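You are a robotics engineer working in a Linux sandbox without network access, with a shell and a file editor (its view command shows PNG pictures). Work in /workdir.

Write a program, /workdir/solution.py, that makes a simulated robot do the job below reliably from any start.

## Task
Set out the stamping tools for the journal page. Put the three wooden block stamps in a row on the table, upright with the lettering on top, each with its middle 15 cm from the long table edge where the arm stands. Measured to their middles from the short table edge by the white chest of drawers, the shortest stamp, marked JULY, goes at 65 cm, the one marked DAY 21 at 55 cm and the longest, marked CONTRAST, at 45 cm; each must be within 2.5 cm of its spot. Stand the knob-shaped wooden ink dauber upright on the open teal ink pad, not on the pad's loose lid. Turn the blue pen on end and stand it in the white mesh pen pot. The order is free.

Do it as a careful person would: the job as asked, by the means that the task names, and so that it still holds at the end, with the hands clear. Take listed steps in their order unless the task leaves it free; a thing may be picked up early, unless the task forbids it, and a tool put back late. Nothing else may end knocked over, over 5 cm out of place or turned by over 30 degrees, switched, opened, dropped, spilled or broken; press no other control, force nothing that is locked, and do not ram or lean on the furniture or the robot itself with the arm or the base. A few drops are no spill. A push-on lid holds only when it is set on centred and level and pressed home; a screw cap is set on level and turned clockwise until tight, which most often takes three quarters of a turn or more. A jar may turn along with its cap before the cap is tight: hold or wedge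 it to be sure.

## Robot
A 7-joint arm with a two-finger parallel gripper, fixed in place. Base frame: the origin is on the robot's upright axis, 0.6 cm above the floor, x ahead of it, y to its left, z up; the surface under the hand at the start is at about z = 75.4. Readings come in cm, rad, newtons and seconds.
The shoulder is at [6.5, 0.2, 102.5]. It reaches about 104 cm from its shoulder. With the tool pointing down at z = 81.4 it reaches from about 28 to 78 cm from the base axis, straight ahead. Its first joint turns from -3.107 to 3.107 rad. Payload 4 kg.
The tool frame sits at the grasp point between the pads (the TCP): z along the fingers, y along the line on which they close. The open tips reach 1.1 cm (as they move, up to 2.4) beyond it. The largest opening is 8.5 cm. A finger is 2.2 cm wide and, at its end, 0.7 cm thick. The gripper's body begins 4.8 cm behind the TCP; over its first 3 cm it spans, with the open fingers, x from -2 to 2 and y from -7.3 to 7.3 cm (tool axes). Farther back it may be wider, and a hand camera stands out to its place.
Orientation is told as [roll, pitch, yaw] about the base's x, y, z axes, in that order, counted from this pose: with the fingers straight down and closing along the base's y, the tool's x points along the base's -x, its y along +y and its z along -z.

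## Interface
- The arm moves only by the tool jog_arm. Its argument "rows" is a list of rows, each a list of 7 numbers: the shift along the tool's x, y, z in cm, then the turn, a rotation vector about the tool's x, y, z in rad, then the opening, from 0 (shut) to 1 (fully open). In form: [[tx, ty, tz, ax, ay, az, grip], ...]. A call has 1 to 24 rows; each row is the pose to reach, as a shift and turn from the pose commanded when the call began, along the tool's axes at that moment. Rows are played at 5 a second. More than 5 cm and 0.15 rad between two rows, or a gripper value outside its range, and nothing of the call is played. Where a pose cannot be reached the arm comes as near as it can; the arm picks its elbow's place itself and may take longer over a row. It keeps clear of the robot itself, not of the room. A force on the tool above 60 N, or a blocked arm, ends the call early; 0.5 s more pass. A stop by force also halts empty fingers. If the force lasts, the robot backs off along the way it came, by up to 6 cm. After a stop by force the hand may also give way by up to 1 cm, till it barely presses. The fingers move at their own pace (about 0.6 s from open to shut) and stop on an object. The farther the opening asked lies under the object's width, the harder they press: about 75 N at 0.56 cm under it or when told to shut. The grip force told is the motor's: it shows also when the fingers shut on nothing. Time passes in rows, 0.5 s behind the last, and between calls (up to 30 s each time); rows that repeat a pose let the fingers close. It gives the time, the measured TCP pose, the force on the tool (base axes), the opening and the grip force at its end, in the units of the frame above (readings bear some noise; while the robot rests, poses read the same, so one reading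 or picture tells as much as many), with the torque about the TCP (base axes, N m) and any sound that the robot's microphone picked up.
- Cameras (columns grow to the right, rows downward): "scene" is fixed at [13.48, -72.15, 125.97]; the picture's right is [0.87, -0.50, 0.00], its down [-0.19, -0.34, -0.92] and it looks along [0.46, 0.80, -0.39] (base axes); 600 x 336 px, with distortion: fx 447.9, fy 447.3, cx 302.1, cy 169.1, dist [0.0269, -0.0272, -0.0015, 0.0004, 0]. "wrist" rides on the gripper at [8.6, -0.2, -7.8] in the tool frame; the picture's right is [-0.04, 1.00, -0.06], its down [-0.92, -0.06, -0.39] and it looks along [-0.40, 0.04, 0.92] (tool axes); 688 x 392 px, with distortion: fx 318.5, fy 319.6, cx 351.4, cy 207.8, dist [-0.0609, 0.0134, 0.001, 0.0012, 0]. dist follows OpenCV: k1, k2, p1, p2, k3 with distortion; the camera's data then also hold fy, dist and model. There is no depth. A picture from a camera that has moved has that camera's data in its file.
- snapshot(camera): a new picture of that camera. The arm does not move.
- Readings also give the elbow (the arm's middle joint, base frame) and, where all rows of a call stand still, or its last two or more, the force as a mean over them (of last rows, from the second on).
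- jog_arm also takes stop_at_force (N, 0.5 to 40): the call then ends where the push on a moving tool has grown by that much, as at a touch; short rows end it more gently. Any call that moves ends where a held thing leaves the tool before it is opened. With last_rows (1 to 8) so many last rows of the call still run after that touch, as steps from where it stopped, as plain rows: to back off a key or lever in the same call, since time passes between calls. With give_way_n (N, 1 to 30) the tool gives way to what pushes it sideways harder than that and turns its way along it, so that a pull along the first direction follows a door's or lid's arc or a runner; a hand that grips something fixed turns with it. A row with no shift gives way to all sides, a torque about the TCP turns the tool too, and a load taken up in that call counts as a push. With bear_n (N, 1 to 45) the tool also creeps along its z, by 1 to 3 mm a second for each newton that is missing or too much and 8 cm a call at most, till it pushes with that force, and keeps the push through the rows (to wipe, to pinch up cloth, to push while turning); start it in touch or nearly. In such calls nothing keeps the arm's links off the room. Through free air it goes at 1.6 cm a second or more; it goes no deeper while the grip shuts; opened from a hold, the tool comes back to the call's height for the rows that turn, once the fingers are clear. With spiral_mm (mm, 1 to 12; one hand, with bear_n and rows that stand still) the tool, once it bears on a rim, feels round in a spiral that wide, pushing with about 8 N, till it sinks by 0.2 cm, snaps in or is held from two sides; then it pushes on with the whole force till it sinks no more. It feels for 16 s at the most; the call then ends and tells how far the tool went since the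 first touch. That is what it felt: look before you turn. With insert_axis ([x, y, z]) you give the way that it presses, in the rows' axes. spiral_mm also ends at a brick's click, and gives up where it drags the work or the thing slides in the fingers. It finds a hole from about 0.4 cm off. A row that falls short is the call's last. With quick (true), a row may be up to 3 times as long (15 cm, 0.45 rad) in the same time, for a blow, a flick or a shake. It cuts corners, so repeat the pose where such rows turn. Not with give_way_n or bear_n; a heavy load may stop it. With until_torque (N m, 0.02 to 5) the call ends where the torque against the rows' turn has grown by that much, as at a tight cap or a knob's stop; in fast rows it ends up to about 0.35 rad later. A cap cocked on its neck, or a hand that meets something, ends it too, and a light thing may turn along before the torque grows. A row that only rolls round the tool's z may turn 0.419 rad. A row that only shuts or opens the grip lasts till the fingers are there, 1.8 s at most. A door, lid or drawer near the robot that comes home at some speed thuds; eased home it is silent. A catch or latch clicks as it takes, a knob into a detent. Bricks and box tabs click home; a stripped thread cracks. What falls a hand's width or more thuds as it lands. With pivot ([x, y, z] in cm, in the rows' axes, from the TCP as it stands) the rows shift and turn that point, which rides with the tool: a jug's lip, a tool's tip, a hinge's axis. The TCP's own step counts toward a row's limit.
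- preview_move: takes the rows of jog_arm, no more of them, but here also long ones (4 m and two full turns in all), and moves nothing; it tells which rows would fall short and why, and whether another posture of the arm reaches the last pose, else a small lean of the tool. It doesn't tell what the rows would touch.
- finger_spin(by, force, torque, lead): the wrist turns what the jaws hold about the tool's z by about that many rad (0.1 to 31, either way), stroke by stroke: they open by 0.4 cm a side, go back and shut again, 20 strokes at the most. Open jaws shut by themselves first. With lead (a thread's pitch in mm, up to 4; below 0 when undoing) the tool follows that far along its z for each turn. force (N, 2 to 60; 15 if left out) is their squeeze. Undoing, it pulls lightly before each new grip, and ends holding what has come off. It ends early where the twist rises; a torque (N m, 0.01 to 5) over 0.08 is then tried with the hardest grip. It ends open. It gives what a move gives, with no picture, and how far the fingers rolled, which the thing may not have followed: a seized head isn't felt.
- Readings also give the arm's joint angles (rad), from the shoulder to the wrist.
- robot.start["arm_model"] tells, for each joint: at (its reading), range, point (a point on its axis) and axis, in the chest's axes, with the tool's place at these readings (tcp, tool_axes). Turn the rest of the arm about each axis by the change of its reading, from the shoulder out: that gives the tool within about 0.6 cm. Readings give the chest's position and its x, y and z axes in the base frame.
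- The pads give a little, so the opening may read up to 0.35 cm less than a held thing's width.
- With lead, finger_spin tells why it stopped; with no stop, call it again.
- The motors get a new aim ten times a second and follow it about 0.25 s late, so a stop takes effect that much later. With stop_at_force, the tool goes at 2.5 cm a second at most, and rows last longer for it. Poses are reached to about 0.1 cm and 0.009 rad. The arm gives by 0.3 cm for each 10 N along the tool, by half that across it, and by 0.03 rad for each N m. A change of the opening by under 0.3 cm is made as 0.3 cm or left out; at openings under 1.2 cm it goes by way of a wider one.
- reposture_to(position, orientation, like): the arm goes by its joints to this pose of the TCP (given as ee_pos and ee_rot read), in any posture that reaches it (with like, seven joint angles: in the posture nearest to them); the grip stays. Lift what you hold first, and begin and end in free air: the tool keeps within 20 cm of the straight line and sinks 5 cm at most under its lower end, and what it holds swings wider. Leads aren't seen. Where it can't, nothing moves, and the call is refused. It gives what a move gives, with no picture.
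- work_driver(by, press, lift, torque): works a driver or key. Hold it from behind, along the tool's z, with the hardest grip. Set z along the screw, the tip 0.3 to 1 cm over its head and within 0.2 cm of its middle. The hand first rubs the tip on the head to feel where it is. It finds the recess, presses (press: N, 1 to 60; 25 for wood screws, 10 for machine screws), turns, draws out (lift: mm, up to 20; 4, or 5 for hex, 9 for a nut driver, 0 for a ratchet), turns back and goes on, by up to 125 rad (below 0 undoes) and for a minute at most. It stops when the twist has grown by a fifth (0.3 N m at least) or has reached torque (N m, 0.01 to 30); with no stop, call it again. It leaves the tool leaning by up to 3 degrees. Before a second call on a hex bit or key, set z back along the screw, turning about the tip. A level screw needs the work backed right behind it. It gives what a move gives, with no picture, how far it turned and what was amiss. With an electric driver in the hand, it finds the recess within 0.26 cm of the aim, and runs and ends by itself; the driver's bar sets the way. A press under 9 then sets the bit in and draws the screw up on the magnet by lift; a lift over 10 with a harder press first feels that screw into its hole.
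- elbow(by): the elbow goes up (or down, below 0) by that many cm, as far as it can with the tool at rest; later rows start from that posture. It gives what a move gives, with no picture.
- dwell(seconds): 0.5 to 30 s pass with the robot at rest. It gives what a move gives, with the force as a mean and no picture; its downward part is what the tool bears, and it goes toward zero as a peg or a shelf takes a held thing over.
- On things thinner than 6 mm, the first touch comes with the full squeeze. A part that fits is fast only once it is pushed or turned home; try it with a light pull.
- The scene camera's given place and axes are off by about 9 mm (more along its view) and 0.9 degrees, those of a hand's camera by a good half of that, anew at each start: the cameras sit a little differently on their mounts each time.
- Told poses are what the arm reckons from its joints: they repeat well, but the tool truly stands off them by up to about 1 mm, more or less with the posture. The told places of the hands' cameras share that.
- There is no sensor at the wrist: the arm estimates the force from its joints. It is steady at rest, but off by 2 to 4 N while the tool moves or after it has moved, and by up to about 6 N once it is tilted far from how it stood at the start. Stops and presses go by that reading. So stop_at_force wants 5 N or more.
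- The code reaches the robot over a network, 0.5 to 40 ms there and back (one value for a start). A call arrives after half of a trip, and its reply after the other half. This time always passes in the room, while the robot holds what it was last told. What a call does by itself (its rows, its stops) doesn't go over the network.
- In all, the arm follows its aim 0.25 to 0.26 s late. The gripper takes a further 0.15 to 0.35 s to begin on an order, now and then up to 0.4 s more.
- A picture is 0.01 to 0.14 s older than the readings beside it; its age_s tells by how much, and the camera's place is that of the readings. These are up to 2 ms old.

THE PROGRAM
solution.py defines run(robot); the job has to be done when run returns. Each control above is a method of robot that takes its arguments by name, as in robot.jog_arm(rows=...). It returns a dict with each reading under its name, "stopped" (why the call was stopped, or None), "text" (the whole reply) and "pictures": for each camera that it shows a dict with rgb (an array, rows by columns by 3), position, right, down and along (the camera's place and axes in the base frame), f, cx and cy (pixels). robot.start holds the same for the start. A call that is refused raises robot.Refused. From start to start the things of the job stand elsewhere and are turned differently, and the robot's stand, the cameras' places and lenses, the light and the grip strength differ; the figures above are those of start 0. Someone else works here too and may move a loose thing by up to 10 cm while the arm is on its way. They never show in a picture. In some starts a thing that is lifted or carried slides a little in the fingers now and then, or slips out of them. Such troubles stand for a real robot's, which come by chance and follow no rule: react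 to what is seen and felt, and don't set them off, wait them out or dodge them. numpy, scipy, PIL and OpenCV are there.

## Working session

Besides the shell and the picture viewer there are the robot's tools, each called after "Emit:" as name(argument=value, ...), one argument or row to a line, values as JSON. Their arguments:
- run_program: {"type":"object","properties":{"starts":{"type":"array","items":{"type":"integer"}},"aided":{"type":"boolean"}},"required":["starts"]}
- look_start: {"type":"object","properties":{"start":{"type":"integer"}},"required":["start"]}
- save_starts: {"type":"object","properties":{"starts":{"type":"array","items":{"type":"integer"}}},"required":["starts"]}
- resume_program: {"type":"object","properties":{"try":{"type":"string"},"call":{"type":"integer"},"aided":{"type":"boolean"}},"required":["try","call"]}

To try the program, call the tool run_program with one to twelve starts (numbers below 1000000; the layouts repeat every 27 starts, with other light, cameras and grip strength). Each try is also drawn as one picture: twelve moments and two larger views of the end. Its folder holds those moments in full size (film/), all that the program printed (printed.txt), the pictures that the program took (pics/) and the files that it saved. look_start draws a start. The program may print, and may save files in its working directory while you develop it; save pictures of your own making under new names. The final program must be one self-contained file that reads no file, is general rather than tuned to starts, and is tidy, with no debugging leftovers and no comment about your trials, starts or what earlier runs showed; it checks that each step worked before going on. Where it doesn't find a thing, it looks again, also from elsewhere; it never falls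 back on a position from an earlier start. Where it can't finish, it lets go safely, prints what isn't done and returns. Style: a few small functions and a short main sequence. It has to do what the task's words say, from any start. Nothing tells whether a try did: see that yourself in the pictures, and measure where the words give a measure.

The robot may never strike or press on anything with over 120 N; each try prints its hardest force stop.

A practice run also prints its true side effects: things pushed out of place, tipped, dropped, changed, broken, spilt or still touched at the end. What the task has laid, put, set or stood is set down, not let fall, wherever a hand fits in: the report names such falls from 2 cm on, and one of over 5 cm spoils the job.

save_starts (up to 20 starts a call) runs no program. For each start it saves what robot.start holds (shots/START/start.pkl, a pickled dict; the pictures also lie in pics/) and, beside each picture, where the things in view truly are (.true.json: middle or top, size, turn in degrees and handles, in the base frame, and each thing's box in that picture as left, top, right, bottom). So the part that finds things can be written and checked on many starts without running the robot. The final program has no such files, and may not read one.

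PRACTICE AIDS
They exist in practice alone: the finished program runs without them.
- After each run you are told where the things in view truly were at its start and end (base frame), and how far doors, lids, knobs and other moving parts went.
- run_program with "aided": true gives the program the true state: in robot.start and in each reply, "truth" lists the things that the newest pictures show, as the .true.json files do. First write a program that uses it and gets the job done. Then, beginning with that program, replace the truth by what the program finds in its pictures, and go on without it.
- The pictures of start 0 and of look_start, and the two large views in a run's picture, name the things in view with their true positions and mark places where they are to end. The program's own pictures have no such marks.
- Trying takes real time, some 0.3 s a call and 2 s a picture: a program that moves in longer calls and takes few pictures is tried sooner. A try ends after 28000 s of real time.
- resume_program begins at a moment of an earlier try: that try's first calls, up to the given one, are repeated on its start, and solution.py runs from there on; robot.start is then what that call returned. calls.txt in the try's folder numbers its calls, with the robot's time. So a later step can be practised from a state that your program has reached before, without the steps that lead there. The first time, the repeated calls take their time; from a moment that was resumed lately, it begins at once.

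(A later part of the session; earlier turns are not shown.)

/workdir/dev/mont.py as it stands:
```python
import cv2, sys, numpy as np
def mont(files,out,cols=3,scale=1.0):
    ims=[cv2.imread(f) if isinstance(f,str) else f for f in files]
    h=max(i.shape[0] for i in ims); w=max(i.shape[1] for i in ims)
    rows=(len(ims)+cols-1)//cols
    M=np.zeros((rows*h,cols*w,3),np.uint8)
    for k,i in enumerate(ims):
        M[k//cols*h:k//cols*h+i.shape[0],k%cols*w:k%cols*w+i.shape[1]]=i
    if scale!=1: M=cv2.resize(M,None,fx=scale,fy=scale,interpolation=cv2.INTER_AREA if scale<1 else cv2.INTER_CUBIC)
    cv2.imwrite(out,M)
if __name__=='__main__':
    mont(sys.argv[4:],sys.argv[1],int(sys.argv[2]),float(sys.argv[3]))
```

View /workdir/dev/w1.png

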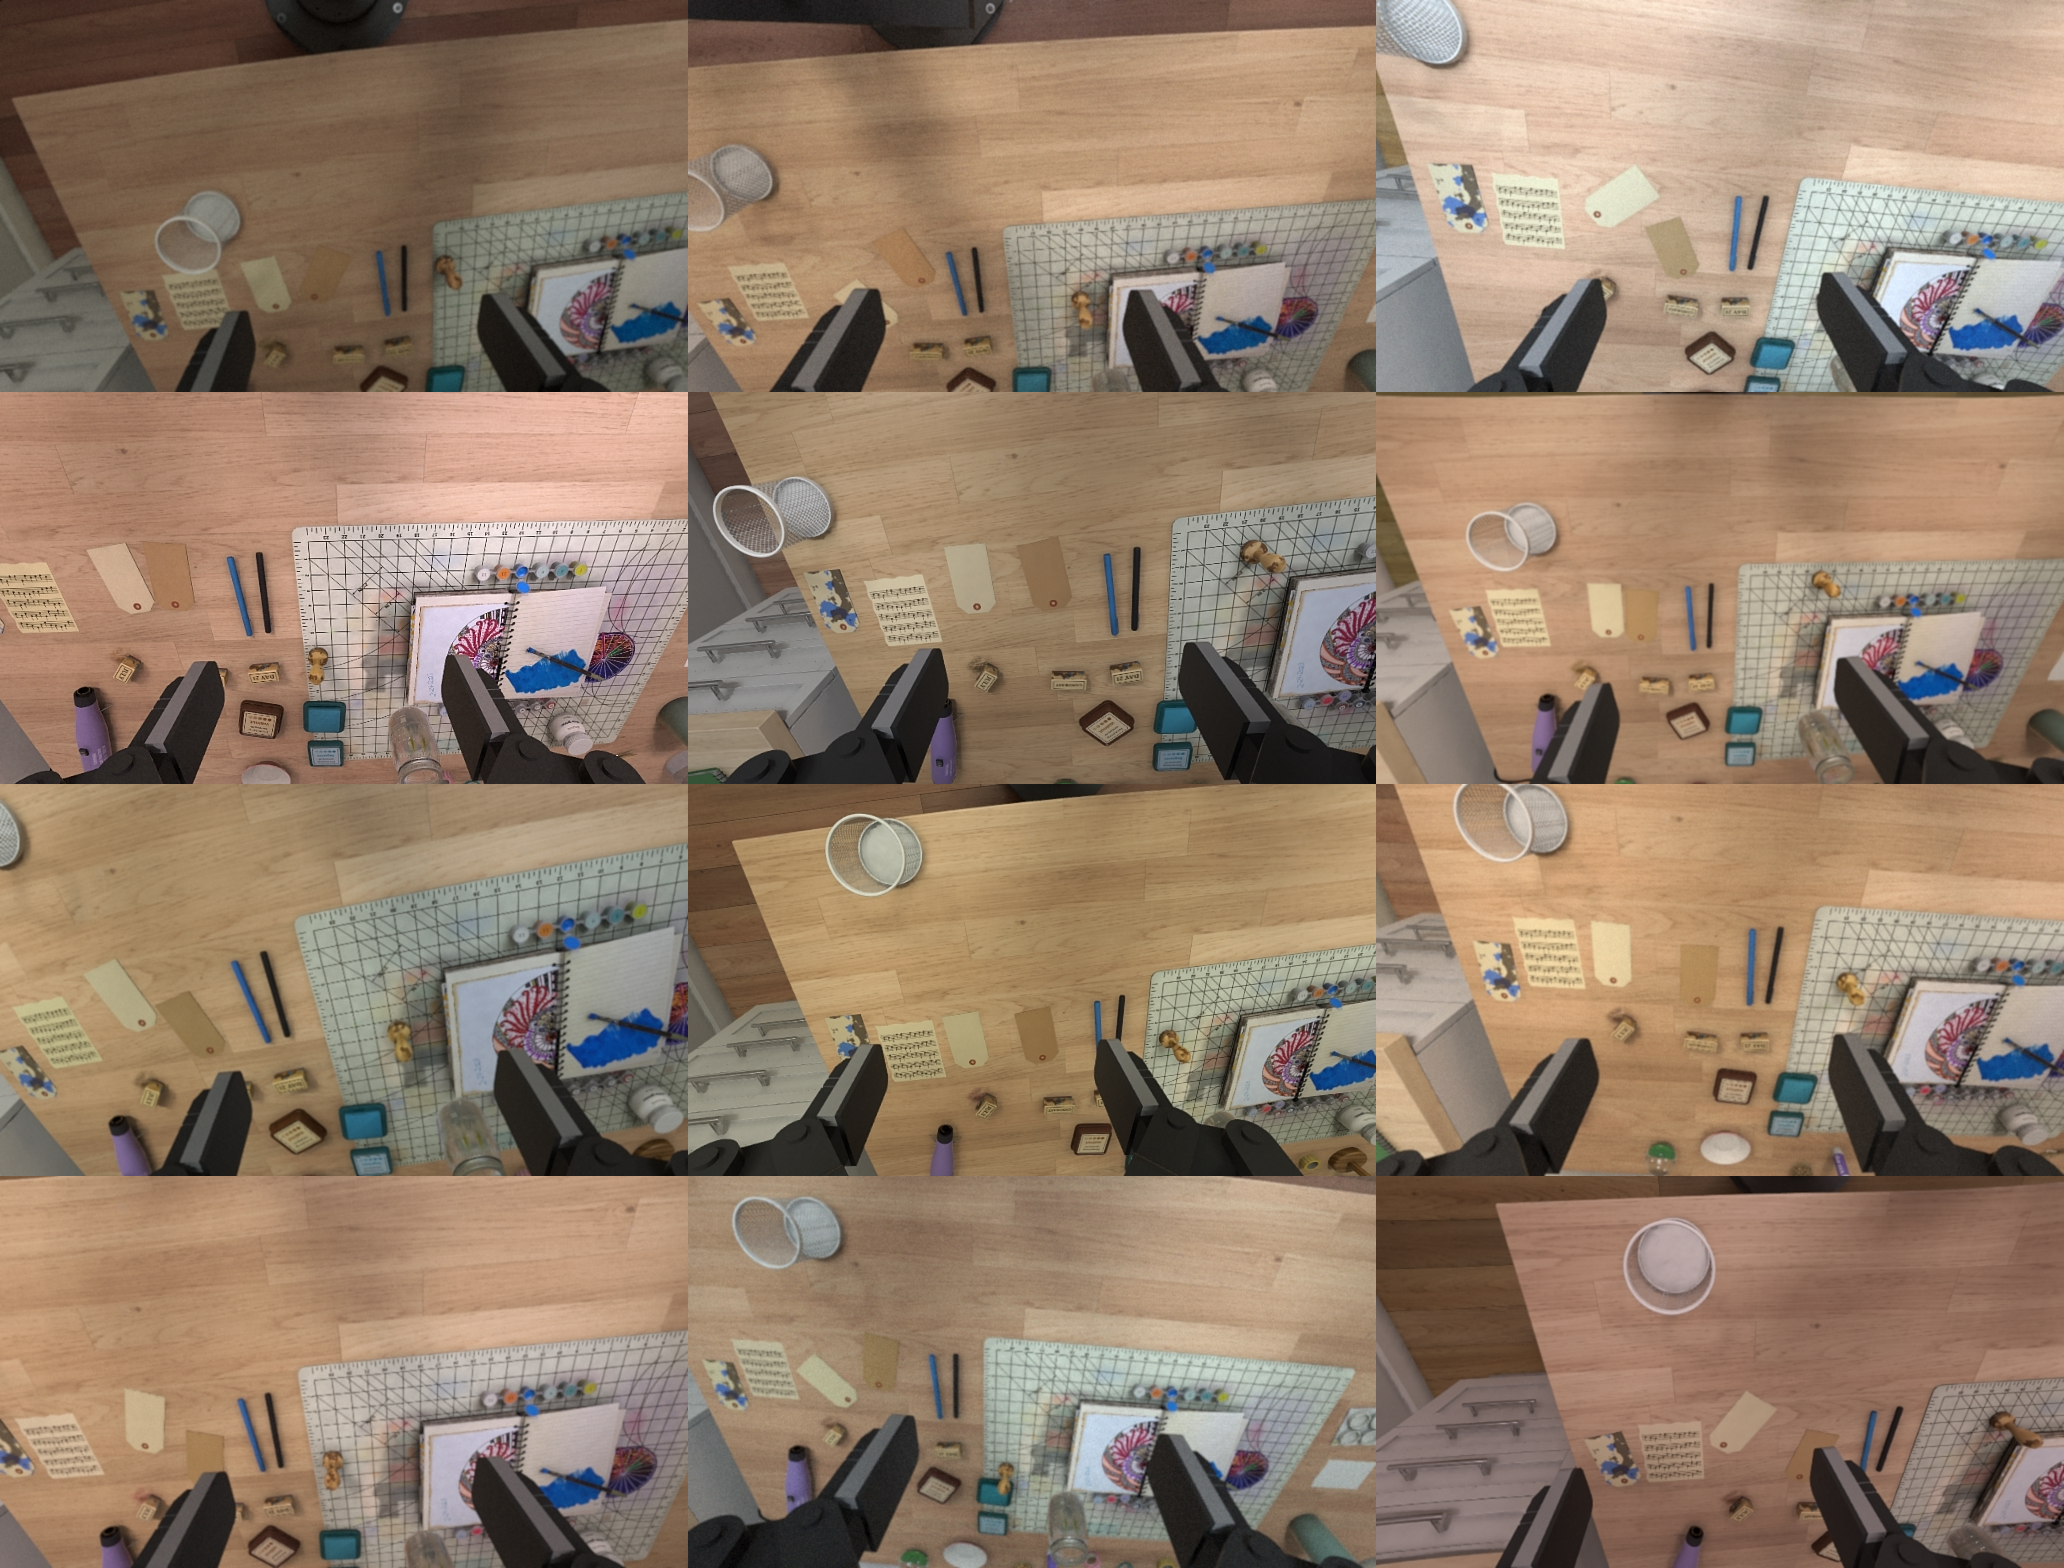

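View /workdir/dev/s1.png

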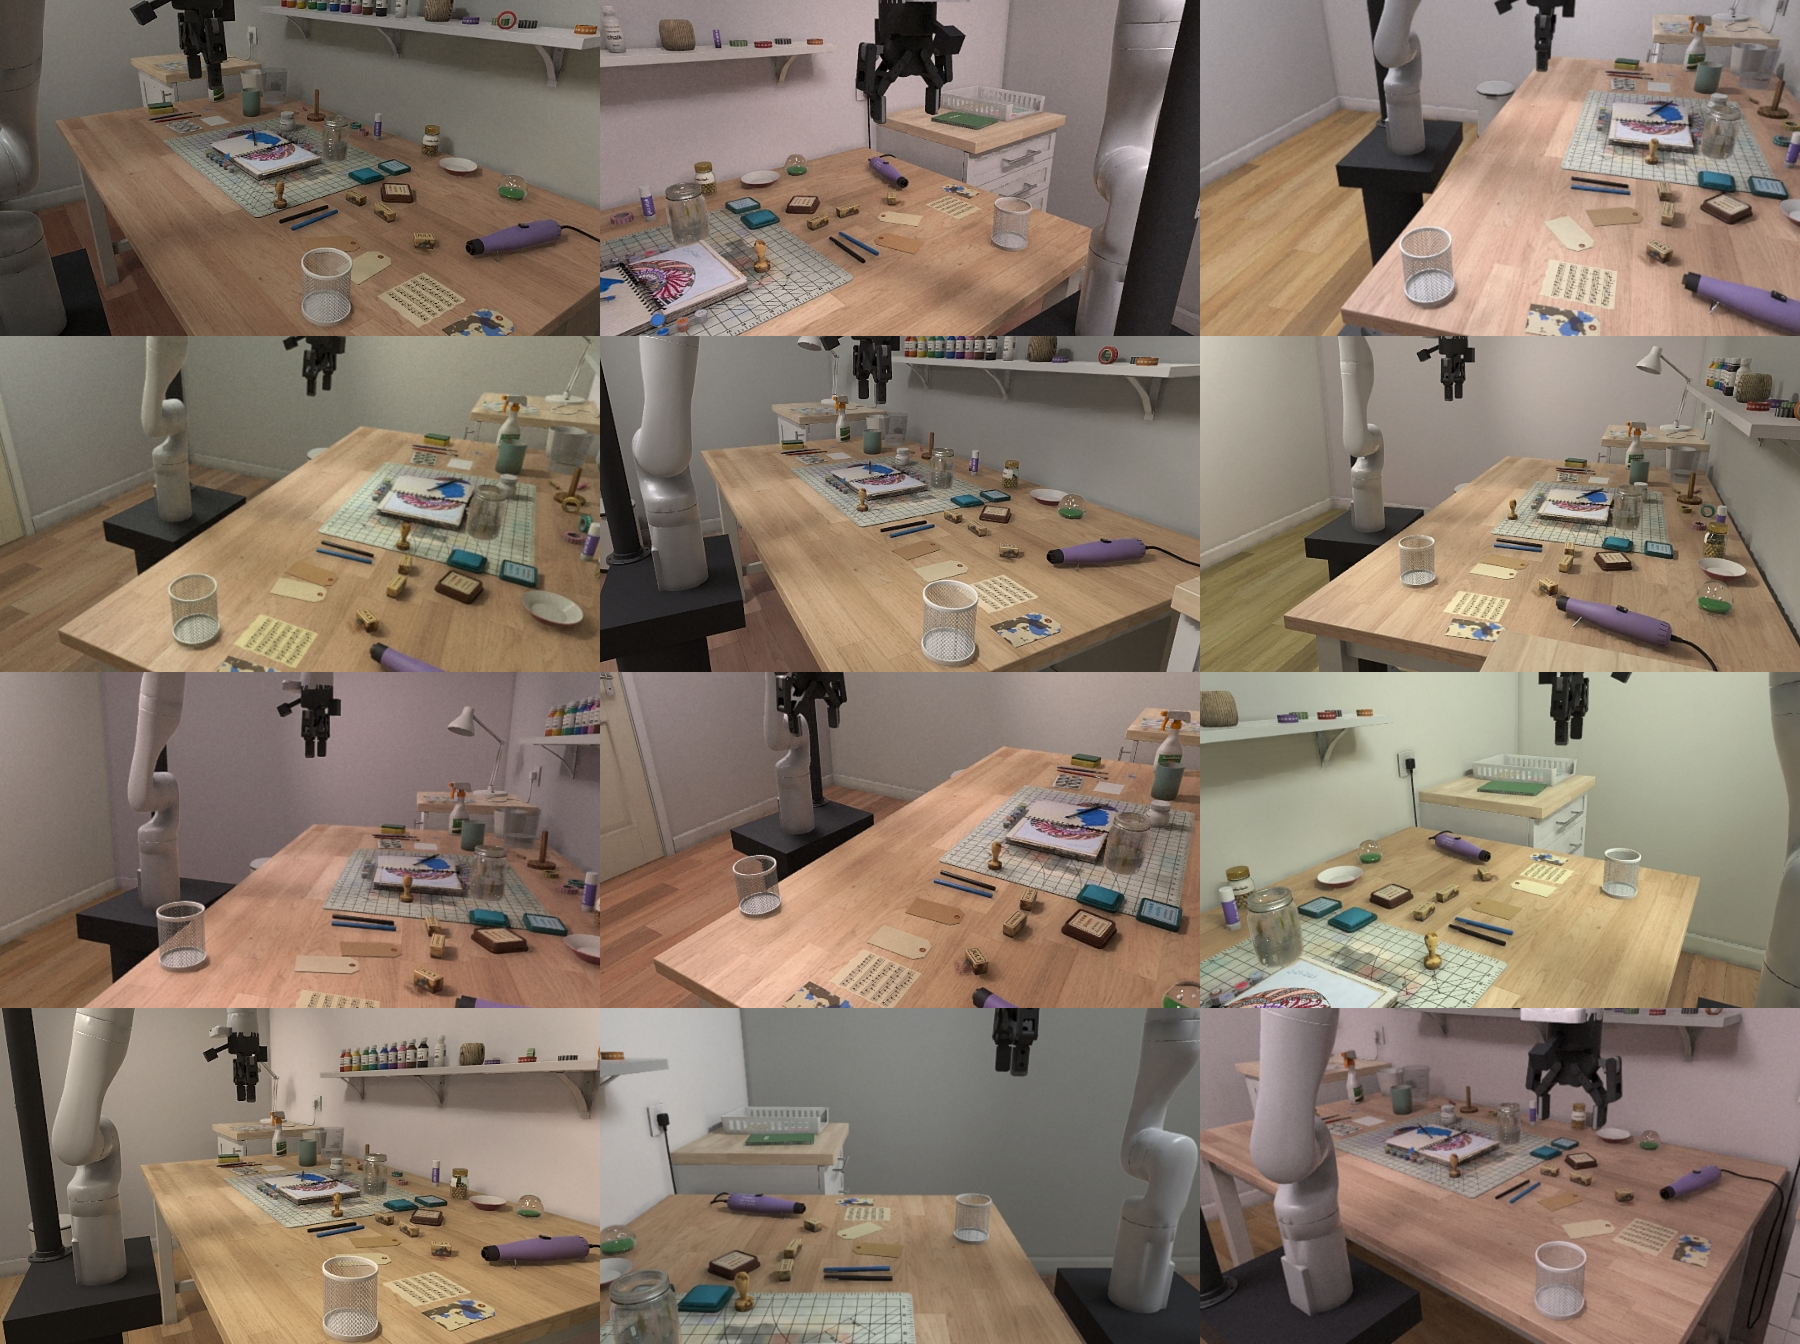

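```bash
cd /workdir; cat > dev/summ2.py <<'E'
import pickle, json, numpy as np, sys
np.set_printoptions(precision=1,suppress=True,linewidth=200)
for s in range(27):
    d=pickle.load(open(f'shots/{s}/start.pkl','rb'))
    th={}
    for c in ('scene','wrist'):
        for t in json.load(open(f'shots/{s}/pics/000_{c}.true.json'))['things']:
            th[(t['name'],tuple(t.get('centre',t.get('top',[0]))))]=t
    T=[t for t in th.values() if t['name']=='craft table front strip'][0]
    a=np.radians(T['yaw']+90); u=np.array([np.cos(a),np.sin(a)]); v=np.array([-u[1],u[0]])
    o=np.array(T['top'][:2])
    f=lambda t: np.array([(np.array(t['centre'][:2])-o)@u,(np.array(t['centre'][:2])-o)@v])
    out=f"{s:2d} o{o} z{T['top'][2]} a{T['yaw']+90:3.0f} "
    for n in ('rubber stamp','ink dauber','pen pot','teal ink pad'):
        for t in sorted([t for t in th.values() if t['name']==n],key=lambda t:t['size'][0]):
            out+=f"{n[-3:]}{f(t)}"+(f"t{t['tilt']}" if t['tilt'] else '')
            if n=='teal ink pad' : out+=f" r{np.hypot(*t['centre'][:2]):.0f}"
            if n=='rubber stamp' and t['size'][0]<4.4: out+=f" r{np.hypot(*t['centre'][:2]):.0f} {t['size']}"
    w=d['pictures']['wrist']
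    print(out, w['f'], np.round(w['position']-np.array(d['ee_pos']),1), np.round(np.degrees(np.arcsin(w['along'][:2]))))
E
python3 dev/summ2.py; python3 dev/mont.py dev/w2.png 3 1 shots/{12..26}/pics/000_wrist.png
```

```text
 0 o[36.4 39.1] z75.4 a  4 amp[ 36.1 -58.3] r78 [4.0, 2.4, 2.5]amp[ 37.7 -35.2]amp[ 38.2 -44.8]ber[ 21.  -26.5]pot[  7.5 -62. ]pad[ 49.8 -26. ] r89 318.5 [-8.5 -0.2  7.8] [23.  2.]
 1 o[27.8 52.6] z75.3 a  6 amp[ 36.2 -58.2] r70 [4.0, 2.4, 2.5]amp[ 37.8 -35.2]amp[ 38.2 -44.7]ber[ 28.9 -16.1]pot[  1.3 -63.8]pad[ 49.9 -26. ] r86 337.7 [-8.2 -0.6  7.5] [25.  3.]
 2 o[38.3 21.7] z75.0 a -7 amp[ 36.9 -57.7] r79 [4.0, 2.4, 2.5]amp[ 38.2 -34.7]amp[ 38.8 -44.2]ber[ 35.6 -18.4]pot[  0.  -77.3]pad[ 50.2 -25.4] r86 269.7 [-7.8 -0.4  7.7] [21.  1.]
 3 o[33.9 34.1] z76.3 a  1 amp[ 36.2 -58.1] r75 [4.0, 2.4, 2.5]amp[ 37.8 -35.2]amp[ 38.3 -44.7]ber[ 35.3 -26. ]pot[  9.6 -74.2]pad[ 49.9 -26. ] r85 326.3 [-8.4  0.3  7.7] [27.  2.]
 4 o[32.  32.8] z76.8 a  5 amp[ 36.2 -58.3] r76 [4.0, 2.4, 2.5]amp[ 37.8 -35.2]amp[ 38.2 -44.7]ber[ 19.2 -17. ]pot[  5.  -78.1]pad[ 49.8 -26. ] r85 324.4 [-7.7 -0.4  7.5] [24. -3.]
 5 o[34.9 27.3] z76.5 a -5 amp[ 36.3 -58.2] r74 [4.0, 2.4, 2.5]amp[ 37.8 -35.1]amp[ 38.3 -44.6]ber[ 16.4 -13.4]pot[  6.3 -62.6]pad[ 49.8 -25.9] r82 292.5 [-8.1 -0.3  7.8] [22.  0.]
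 6 o[29.6 33.5] z75.9 a  6 amp[ 36.4 -58. ] r75 [4.0, 2.4, 2.5]amp[ 38. -35.]amp[ 38.5 -44.5]ber[ 32.5 -17.6]pot[ -5.2 -60.7]pad[ 49.9 -25.8] r83 368.4 [-7.9 -0.5  7.9] [28. -4.]
 7 o[35.6 30.8] z76.4 a  7 amp[ 36.1 -58.2] r82 [4.0, 2.4, 2.5]amp[ 37.8 -35.3]amp[ 38.2 -44.8]ber[ 26.4 -24.3]pot[ -8.9 -64.2]pad[ 49.8 -26.1] r89 318.4 [-8.3  0.3  7.4] [24.  4.]
 8 o[36.3 24. ] z76.6 a -5 amp[ 37.  -57.7] r77 [4.0, 2.4, 2.5]amp[ 38.3 -34.7]amp[ 38.9 -44.2]ber[ 25.5 -21.1]pot[  4.2 -66.6]pad[ 50.2 -25.2] r84 327.0 [-7.6  0.6  7.8] [29. -2.]
 9 o[33.8 33.5] z76.3 a  2 amp[ 37.  -57.7] r76 [4.0, 2.4, 2.5]amp[ 38.3 -34.8]amp[ 38.9 -44.2]ber[ 29.8 -24.7]pot[  5.4 -74.4]pad[ 50.1 -25.4] r85 302.1 [-8.1 -0.2  7.9] [23. -0.]
10 o[35.8 30.2] z76.9 a  0 amp[ 36.1 -58.2] r77 [4.0, 2.4, 2.5]amp[ 37.8 -35.2]amp[ 38.2 -44.7]ber[ 42.5 -23.7]pot[ -2.2 -53.3]pad[ 49.8 -26. ] r86 318.5 [-7.8 -0.4  7.5] [29.  0.]
11 o[35.2 30.7] z75.2 a -1 amp[ 36.2 -58.3] r76 [4.0, 2.4, 2.5]amp[ 37.8 -35.2]amp[ 38.3 -44.7]ber[ 20.6 -15. ]pot[ -6.6 -66.2]pad[ 49.9 -26. ] r85 316.4 [-8.1 -0.2  7.7] [28.  2.]
12 o[31.3 40.7] z75.7 a  1 amp[ 36.6 -57.8] r71 [4.0, 2.4, 2.5]amp[ 38.1 -34.9]amp[ 38.6 -44.4]ber[ 31.8 -16. ]pot[  2.8 -60.5]pad[ 50.1 -25.6] r83 317.9 [-8.3  0.6  7.7] [25.  4.]
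13 o[30.6 34.9] z76.8 a  4 amp[ 36.3 -58.2] r74 [4.0, 2.4, 2.5]amp[ 37.8 -35.2]amp[ 38.4 -44.7]ber[ 19.4 -23.1]pot[  2.7 -58. ]pad[ 49.9 -25.9] r83 326.3 [-8.3  0.2  8.1] [22.  2.]
14 o[30.2 29. ] z76.0 a  1 amp[ 36.2 -58.2] r73 [4.0, 2.4, 2.5]amp[ 37.8 -35.3]amp[ 38.3 -44.8]ber[ 20.1 -13. ]pot[  1. -55.]pad[ 49.9 -26. ] r81 328.4 [-7.6 -0.2  7.7] [25.  2.]
15 o[35.6 19.8] z76.8 a  7 amp[ 36.3 -58.2] r86 [4.0, 2.4, 2.5]amp[ 37.9 -35.2]amp[ 38.3 -44.7]ber[ 35.2 -18.7]pot[ -2.9 -60.4]pad[ 49.9 -26. ] r88 301.4 [-8.  -0.2  7.8] [24.  0.]
16 o[38.1 44.6] z75.8 a -7 amp[ 36.7 -57.9] r70 [4.0, 2.4, 2.5]amp[ 38.1 -34.8]amp[ 38.7 -44.3]ber[ 38.6 -17.4]pot[ -5.  -72.2]pad[ 50.1 -25.5] r86 343.8 [-8.2 -0.1  8. ] [21. -1.]Traceback (most recent call last):
  File "/workdir/dev/summ2.py", line 9, in <module>
    T=[t for t in th.values() if t['name']=='craft table front strip'][0]
      ~~~~~~~~~~~~~~~~~~~~~~~~~~~~~~~~~~~~~~~~~~~~~~~~~~~~~~~~~~~~~~~~^^^
IndexError: list index out of range
```

View /workdir/dev/w2.png

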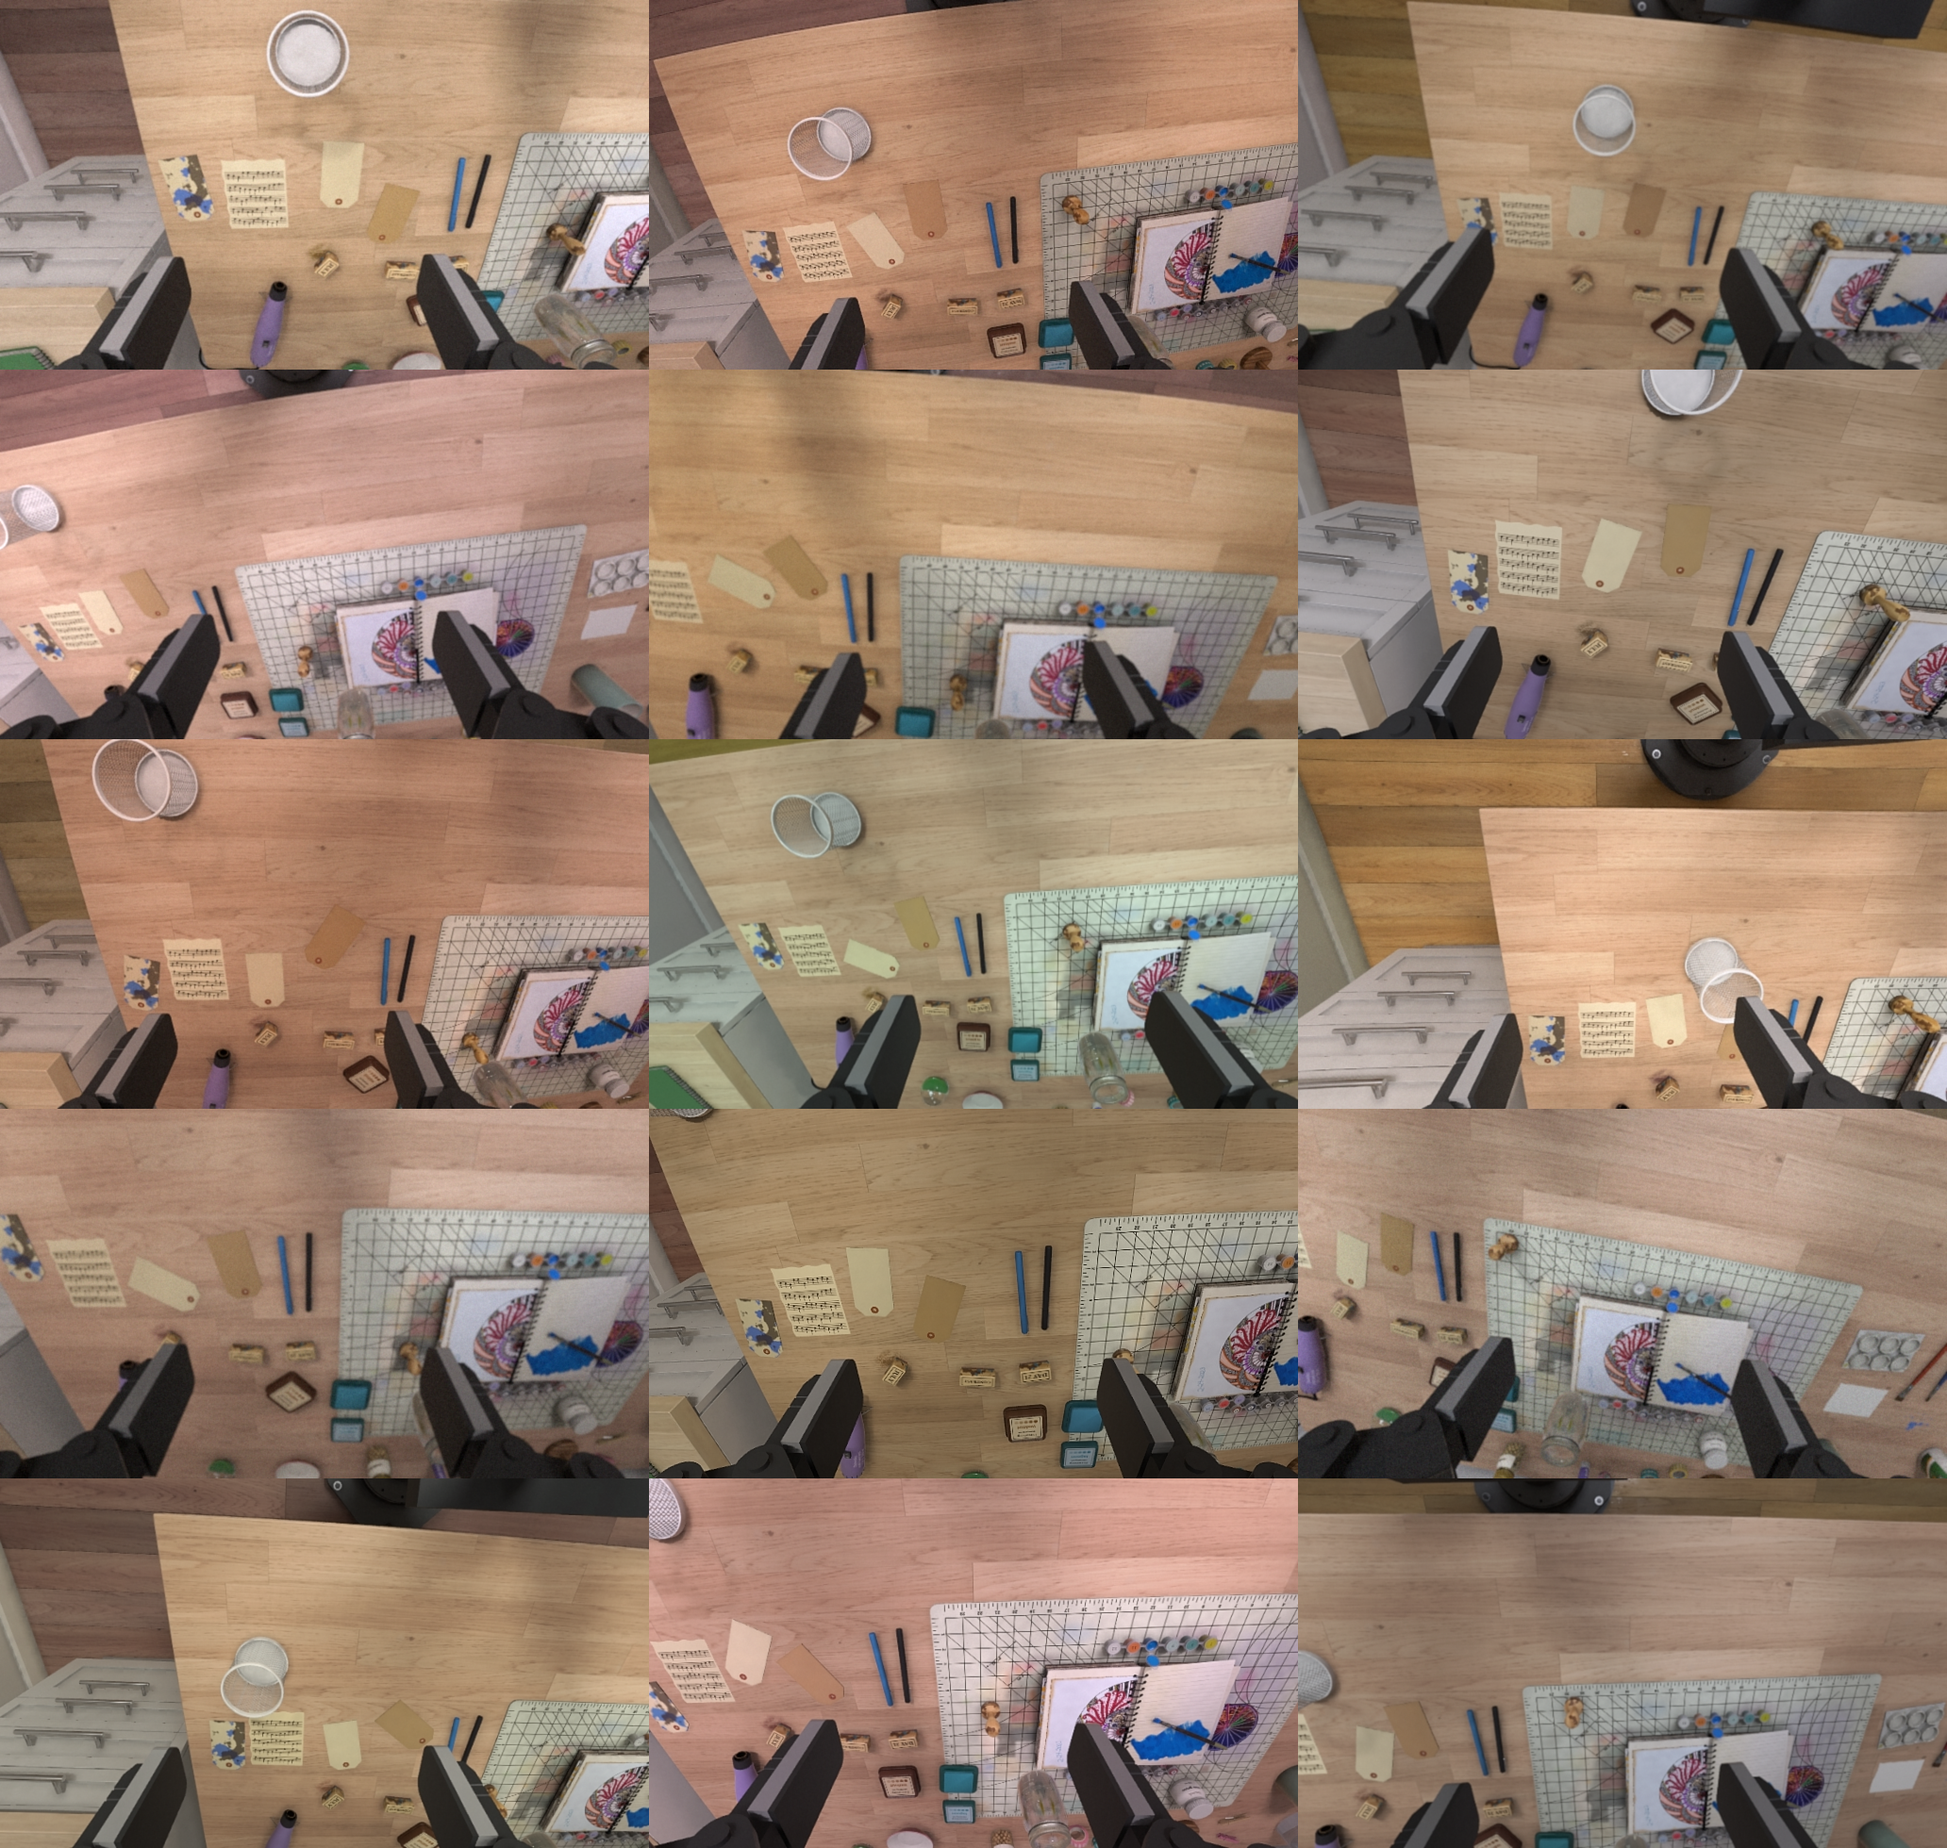

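```bash
cd /workdir; cat > dev/base.py <<'E'
import numpy as np, pickle, time
from scipy.spatial.transform import Rotation as Rot
R0=np.diag([-1.,1.,-1.])
def ori(heading, lean):
    return (Rot.from_euler('z',heading)*Rot.from_euler('y',-lean)).as_matrix()@np.diag([1.,-1.,-1.])
class Arm:
    def __init__(s,robot):
        s.robot=robot; s.last=robot.start; s.grip=1.0; s.log=[]
    @property
    def p(s): return np.array(s.last['ee_pos'],float)
    @property
    def R(s): return Rot.from_euler('xyz',s.last['ee_rot']).as_matrix()@R0
    def move(s,p,R=None,step=4.0,turn=0.12,**kw):
        R=s.R if R is None else R
        for _ in range(6):
            d=s.R.T@(np.array(p)-s.p); w=Rot.from_matrix(s.R.T@R).as_rotvec()
            n=int(max(1,np.ceil(np.linalg.norm(d)/step),np.ceil(np.linalg.norm(w)/turn)))
            rows=[[*(d*k/n),*(w*k/n),s.grip] for k in range(1,min(n,24)+1)]
            s.last=s.robot.jog_arm(rows=[[float(x) for x in r] for r in rows],**kw)
            if n<=24 or s.last['stopped']: break
        return s.last
    def jaws(s,cm):
        s.grip=float(np.clip(cm/8.5,0,1))
        s.last=s.robot.jog_arm(rows=[[0,0,0,0,0,0,s.grip]]*2); return s.last
    def home(s,p,R):
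        az=np.arctan2(p[1],p[0]-6)
        s.last=s.robot.reposture_to(position=[float(x) for x in p],orientation=[float(x) for x in Rot.from_matrix(R@R0).as_euler('xyz')],like=[float(az),0.2,0,1.4,0,1.2,0])
        return s.last
    def snap(s,tag,cam='wrist'):
        r=s.robot.snapshot(camera=cam); r['tag']=tag; s.log.append(r); return r
E
cat dev/base.py > solution.py; cat >> solution.py <<'E'
def run(robot):
    a=Arm(robot); T=robot.start['truth']
    print(type(T), str(T)[:600])
    r=a.home([45,-5,108],ori(0,0.42)); print(r['text']); print(r.keys())
    r=a.snap('home'); print(r['text'], r.keys())
    r=a.move([55,-5,108]); print(r['text'], r['pictures'].keys())
    a.snap('a')
    for tag,(x,y) in dict(july=(76.5,-16.5),day=(76.5,2),dauber=(59,14),pad=(87,16.6),pen=(62,4),pot=(48,-22)).items():
        az=np.arctan2(y,x-6)
        z=92 if tag in('pot',) else 86
        a.move([a.p[0],a.p[1],95])
        a.move([x-5*np.cos(az),y-5*np.sin(az),95],ori(az,0.5))
        r=a.move([x-5*np.cos(az),y-5*np.sin(az),z],ori(az,0.5)); print(tag,r['text'])
        a.snap(tag); a.snap(tag,'scene')
    a.move([40,5,92],ori(0,0))
    print(a.jaws(0)['text'])
    a.snap('shut')
    a.move([40,5,80],ori(0,0))
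    r=a.move([40,5,75],step=0.25,stop_at_force=6); print(r['text'])
    r=robot.dwell(seconds=0.5); print(r['text'])
    a.snap('touch','scene')
    r=a.move([40,5,85]); print(r['text'])
    pickle.dump(a.log,open('log.pkl','wb'))
E
```

```text
(no output)
```

Emit:
run_program(
  starts=[0],
  aided=true,
)

```text
start 0: the program ran to its end; ended at 47 s after 42 calls; force stops 0; side effects: none; picture: runs/004_start0/film.png
truly, at the start (base frame, cm): rubber stamp middle [76.5, -16.5, 76.6], turned -36.0 degrees; craft table front strip top [36.4, 39.1, 75.4], turned -86.0 degrees; rubber stamp middle [76.5, 6.6, 76.6], turned -81.0 degrees; rubber stamp middle [77.6, -2.9, 76.6], turned -93.0 degrees; ink dauber middle [59.2, 14.1, 79.0], turned 38.0 degrees; teal ink pad middle [87.9, 16.6, 76.4], turned 179.0 degrees; fineliner pen middle [62.5, 3.8, 75.9], turned 97.0 degrees; pen pot middle [48.2, -22.2, 80.3], turned -25.0 degrees; chipboard tag middle [60.6, -6.3, 75.5], turned -116.0 degrees; fineliner pen middle [61.7, 7.4, 75.9], turned 92.0 degrees
truly, at the end (base frame, cm): rubber stamp middle [76.5, -16.5, 76.6], turned -36.0 degrees; craft table front strip top [36.4, 39.1, 75.4], turned -86.0 degrees; rubber stamp middle [76.5, 6.6, 76.6], turned -81.0 degrees; rubber stamp middle [77.6, -2.9, 76.6], turned -93.0 degrees; ink dauber middle [59.2, 14.1, 79.0], turned 38.0 degrees; teal ink pad middle [87.9, 16.6, 76.4], turned 179.0 degrees; fineliner pen middle [62.5, 3.8, 75.9], turned 97.0 degrees; pen pot middle [48.2, -22.2, 80.3], turned -25.0 degrees; fineliner pen middle [61.7, 7.4, 75.9], turned 92.0 degrees; chipboard tag middle [60.6, -6.3, 75.5], turned -116.0 degrees; pen cap middle [67.1, 7.6, 75.9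], turned 92.0 degrees; pen cap middle [67.8, 4.5, 75.9], turned 97.0 degrees; chipboard tag middle [61.8, -15.9, 75.5], turned -80.0 degrees; sheet music scrap middle [64.2, -28.3, 75.4], its own corners [[57.9, -23.9, 75.4], [58.4, -33.4, 75.4], [70.5, -32.5, 75.4], [69.9, -23.2, 75.4]], 100% lying open
truly, parts that move: heat tool switch turns from -12 (shut) to 12 (open) degrees: -12 at the start, -12 to -12 on the way, -12 at the end; blue paint lid turns from 0 (shut) to 150 (open) degrees: 125 at the start, 125 to 125 on the way, 125 at the end; white paint lid turns from 0 (shut) to 150 (open) degrees: -0 at the start, -0 to -0 on the way, -0 at the end; pale blue paint lid turns from 0 (shut) to 150 (open) degrees: -0 at the start, -0 to -0 on the way, -0 at the end
r_force: 0.3
joint angles: [0.023, 0.483, -0.058, 2.098, 0.358, 0.063, -0.349]
elbow: [25.49, -0.1, 139.69]
joints allow a turn about the tool's z of: [4.363, -4.363]
chest position: [0.02, -0.0, 102.48]
chest axes: [[1.0, 0.0, 0.0], [0.0, 1.0, 0.0], [0.0, 0.0, 1.0]]
pot clock: 36.9
ee_pos: [43.55, -19.77, 92.0]
ee_rot: [0.0, 0.501, 2.66]
ft_force: [-0.3, 1.1, 0.4]
moment: [-0.21, -0.37, -0.21]
opening: 8.51
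finger_force: 0.1
joint angles: [-0.571, 0.195, -0.093, 2.276, 0.093, 0.171, -0.084]
elbow: [12.51, -4.81, 143.8]
joints allow a turn about the tool's z of: [4.363, -4.363]
chest position: [0.02, -0.0, 102.48]
chest axes: [[1.0, 0.0, 0.0], [0.0, 1.0, 0.0], [0.0, 0.0, 1.0]]
clock: 40.8
ee_pos: [40.05, 5.04, 92.01]
ee_rot: [-0.002, -0.002, 3.138]
ft_force: [0.1, -0.8, 0.0]
mean force: [-0.09, -0.82, -0.08]
moment: [-0.02, -0.07, 0.0]
opening: 0.0
finger_force: 55.6
joint angles: [-0.148, 0.276, -0.356, 2.011, 0.12, 0.878, -0.278]
elbow: [17.01, -2.19, 143.01]
joints allow a turn about the tool's z of: [2.967, -4.538]
chest position: [0.02, -0.0, 102.48]
chest axes: [[1.0, 0.0, 0.0], [0.0, 1.0, 0.0], [0.0, 0.0, 1.0]]
clock: 44.9
ee_pos: [40.04, 4.92, 77.78]
ee_rot: [-0.002, -0.002, 3.138]
ft_force: [-0.8, 0.8, 3.4]
moment: [-0.11, -0.33, 0.12]
opening: 0.0
finger_force: 54.9
joint angles: [-0.014, 0.585, -0.204, 2.182, 0.286, 0.4, -0.426]
elbow: [29.09, -0.9, 137.59]
joints allow a turn about the tool's z of: [4.189, -4.363]
chest position: [0.02, -0.0, 102.48]
chest axes: [[1.0, 0.0, 0.0], [0.0, 1.0, 0.0], [0.0, 0.0, 1.0]]
stopped in row 11: the force on the tool changed by as much as was asked; the commanded pose now lies on the row's line, as far along as the tool got
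clock: 46.0
ee_pos: [40.03, 4.92, 77.78]
ee_rot: [-0.002, -0.002, 3.138]
ft_force: [-1.0, 0.7, 3.1]
mean force: [-0.79, 0.71, 3.19]
moment: [-0.11, -0.34, 0.1]
opening: 0.0
finger_force: 55.4
joint angles: [-0.014, 0.585, -0.204, 2.182, 0.286, 0.4, -0.426]
elbow: [29.09, -0.9, 137.59]
chest position: [0.02, -0.0, 102.48]
chest axes: [[1.0, 0.0, 0.0], [0.0, 1.0, 0.0], [0.0, 0.0, 1.0]]
clock: 46.9
ee_pos: [39.97, 5.09, 84.98]
ee_rot: [-0.002, 0.0, 3.138]
ft_force: [0.2, 0.9, 0.2]
moment: [-0.18, -0.17, 0.01]
opening: 0.0
finger_force: 55.3
joint angles: [-0.086, 0.41, -0.298, 2.119, 0.195, 0.637, -0.349]
elbow: [22.5, -2.01, 141.11]
joints allow a turn about the tool's z of: [4.189, -4.538]
chest position: [0.02, -0.0, 102.48]
chest axes: [[1.0, 0.0, 0.0], [0.0, 1.0, 0.0], [0.0, 0.0, 1.0]]
```

```bash
cd /workdir; ls runs/004_start0 runs/004_start0/pics; head -60 runs/004_start0/printed.txt | cut -c1-300 | grep -v chest; head -8 runs/004_start0/calls.txt | cut -c1-200; python3 dev/mont.py dev/m.png 3 1 runs/004_start0/pics/*wrist.png
```

```text
runs/004_start0:
calls.txt
film
film.png
log.pkl
pics
printed.txt
solution.py

runs/004_start0/pics:
000_scene.json
000_scene.png
000_wrist.json
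000_wrist.png
003_wrist.json
003_wrist.png
005_wrist.json
005_wrist.png
010_wrist.json
010_wrist.png
011_scene.json
011_scene.png
015_wrist.json
015_wrist.png
016_scene.json
016_scene.png
020_wrist.json
020_wrist.png
021_scene.json
021_scene.png
025_wrist.json
025_wrist.png
026_scene.json
026_scene.png
031_wrist.json
031_wrist.png
032_scene.json
032_scene.png
037_wrist.json
037_wrist.png
038_scene.json
038_scene.png
041_wrist.json
041_wrist.png
046_scene.json
046_scene.png
<class 'list'> [{'name': 'rubber stamp', 'centre': [76.5, -16.5, 76.6], 'size': [4.0, 2.4, 2.5], 'yaw': -36.0, 'tilt': 0, 'foot_top_z': [75.4, 77.9]}, {'name': 'craft table front strip', 'top': [36.4, 39.1, 75.4], 'size': [120.0, 23.0], 'yaw': -86.0}, {'name': 'rubber stamp', 'centre': [76.5, 6.6, 7
clock: 7.0
ee_pos: [44.98, -5.0, 107.98]
ee_rot: [-0.002, 0.418, 3.136]
ft_force: [0.7, 0.9, 1.7]
moment: [-0.05, 0.06, -0.13]
opening: 8.51
finger_force: 0.0
joint angles: [-0.49, -0.08, -0.271, 1.909, -0.138, 0.902, 0.276]
elbow: [2.61, 1.21, 144.4]
taken dict_keys(['stopped', 'text', 'taken', 'truth', 'pictures', 'tag'])
clock: 8.3
ee_pos: [55.09, -4.96, 108.04]
ee_rot: [0.0, 0.417, 3.14]
ft_force: [-1.4, 0.5, 1.8]
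moment: [-0.09, -0.21, -0.12]
opening: 8.51
finger_force: 0.0
joint angles: [-0.478, 0.176, -0.407, 1.656, 0.04, 0.908, 0.072]
elbow: [12.0, -3.8, 143.98]
joints allow a turn about the tool's z of: [3.142, -3.84]
july clock: 12.6
ee_pos: [71.67, -15.31, 86.11]
ee_rot: [-0.005, 0.506, 2.911]
ft_force: [-1.0, -0.8, 1.2]
moment: [-0.16, -0.16, 0.02]
opening: 8.51
finger_force: 0.1
joint angles: [-0.307, 0.749, -0.122, 1.525, 0.202, 0.37, -0.161]
elbow: [33.1, -9.2, 133.31]
joints allow a turn about the tool's z of: [3.84, -4.014]
day clock: 16.4
ee_pos: [71.58, 1.96, 86.02]
ee_rot: [0.004, 0.505, -3.112]
ft_force: [-0.2, 0.7, 0.7]
moment: [0.04, 0.07, -0.13]
opening: 8.51
finger_force: 0.0
joint angles: [-0.058, 0.719, -0.14, 1.597, 0.284, 0.335, -0.241]
elbow: [33.61, -2.11, 134.19]
joints allow a turn about the tool's z of: [4.014, -4.014]
dauber clock: 20.8
ee_pos: [54.21, 12.74, 85.94]
ee_rot: [-0.002, 0.502, -2.882]
ft_force: [0.5, 0.2, 1.8]
moment: [-0.07, 0.08, 0.03]
opening: 8.51
finger_force: 0.1
joint angles: [0.22, 0.468, -0.044, 2.138, 0.4, 0.038, -0.387]
elbow: [24.6, 3.58, 140.11]
joints allow a turn about the tool's z of: [4.538, -4.363]
1 7.0 s reposture_to
2 7.0 s snapshot
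3 8.3 s jog_arm
4 8.3 s snapshot
5 9.8 s jog_arm
6 11.5 s jog_arm
7 12.6 s jog_arm
8 12.6 s snapshot
```

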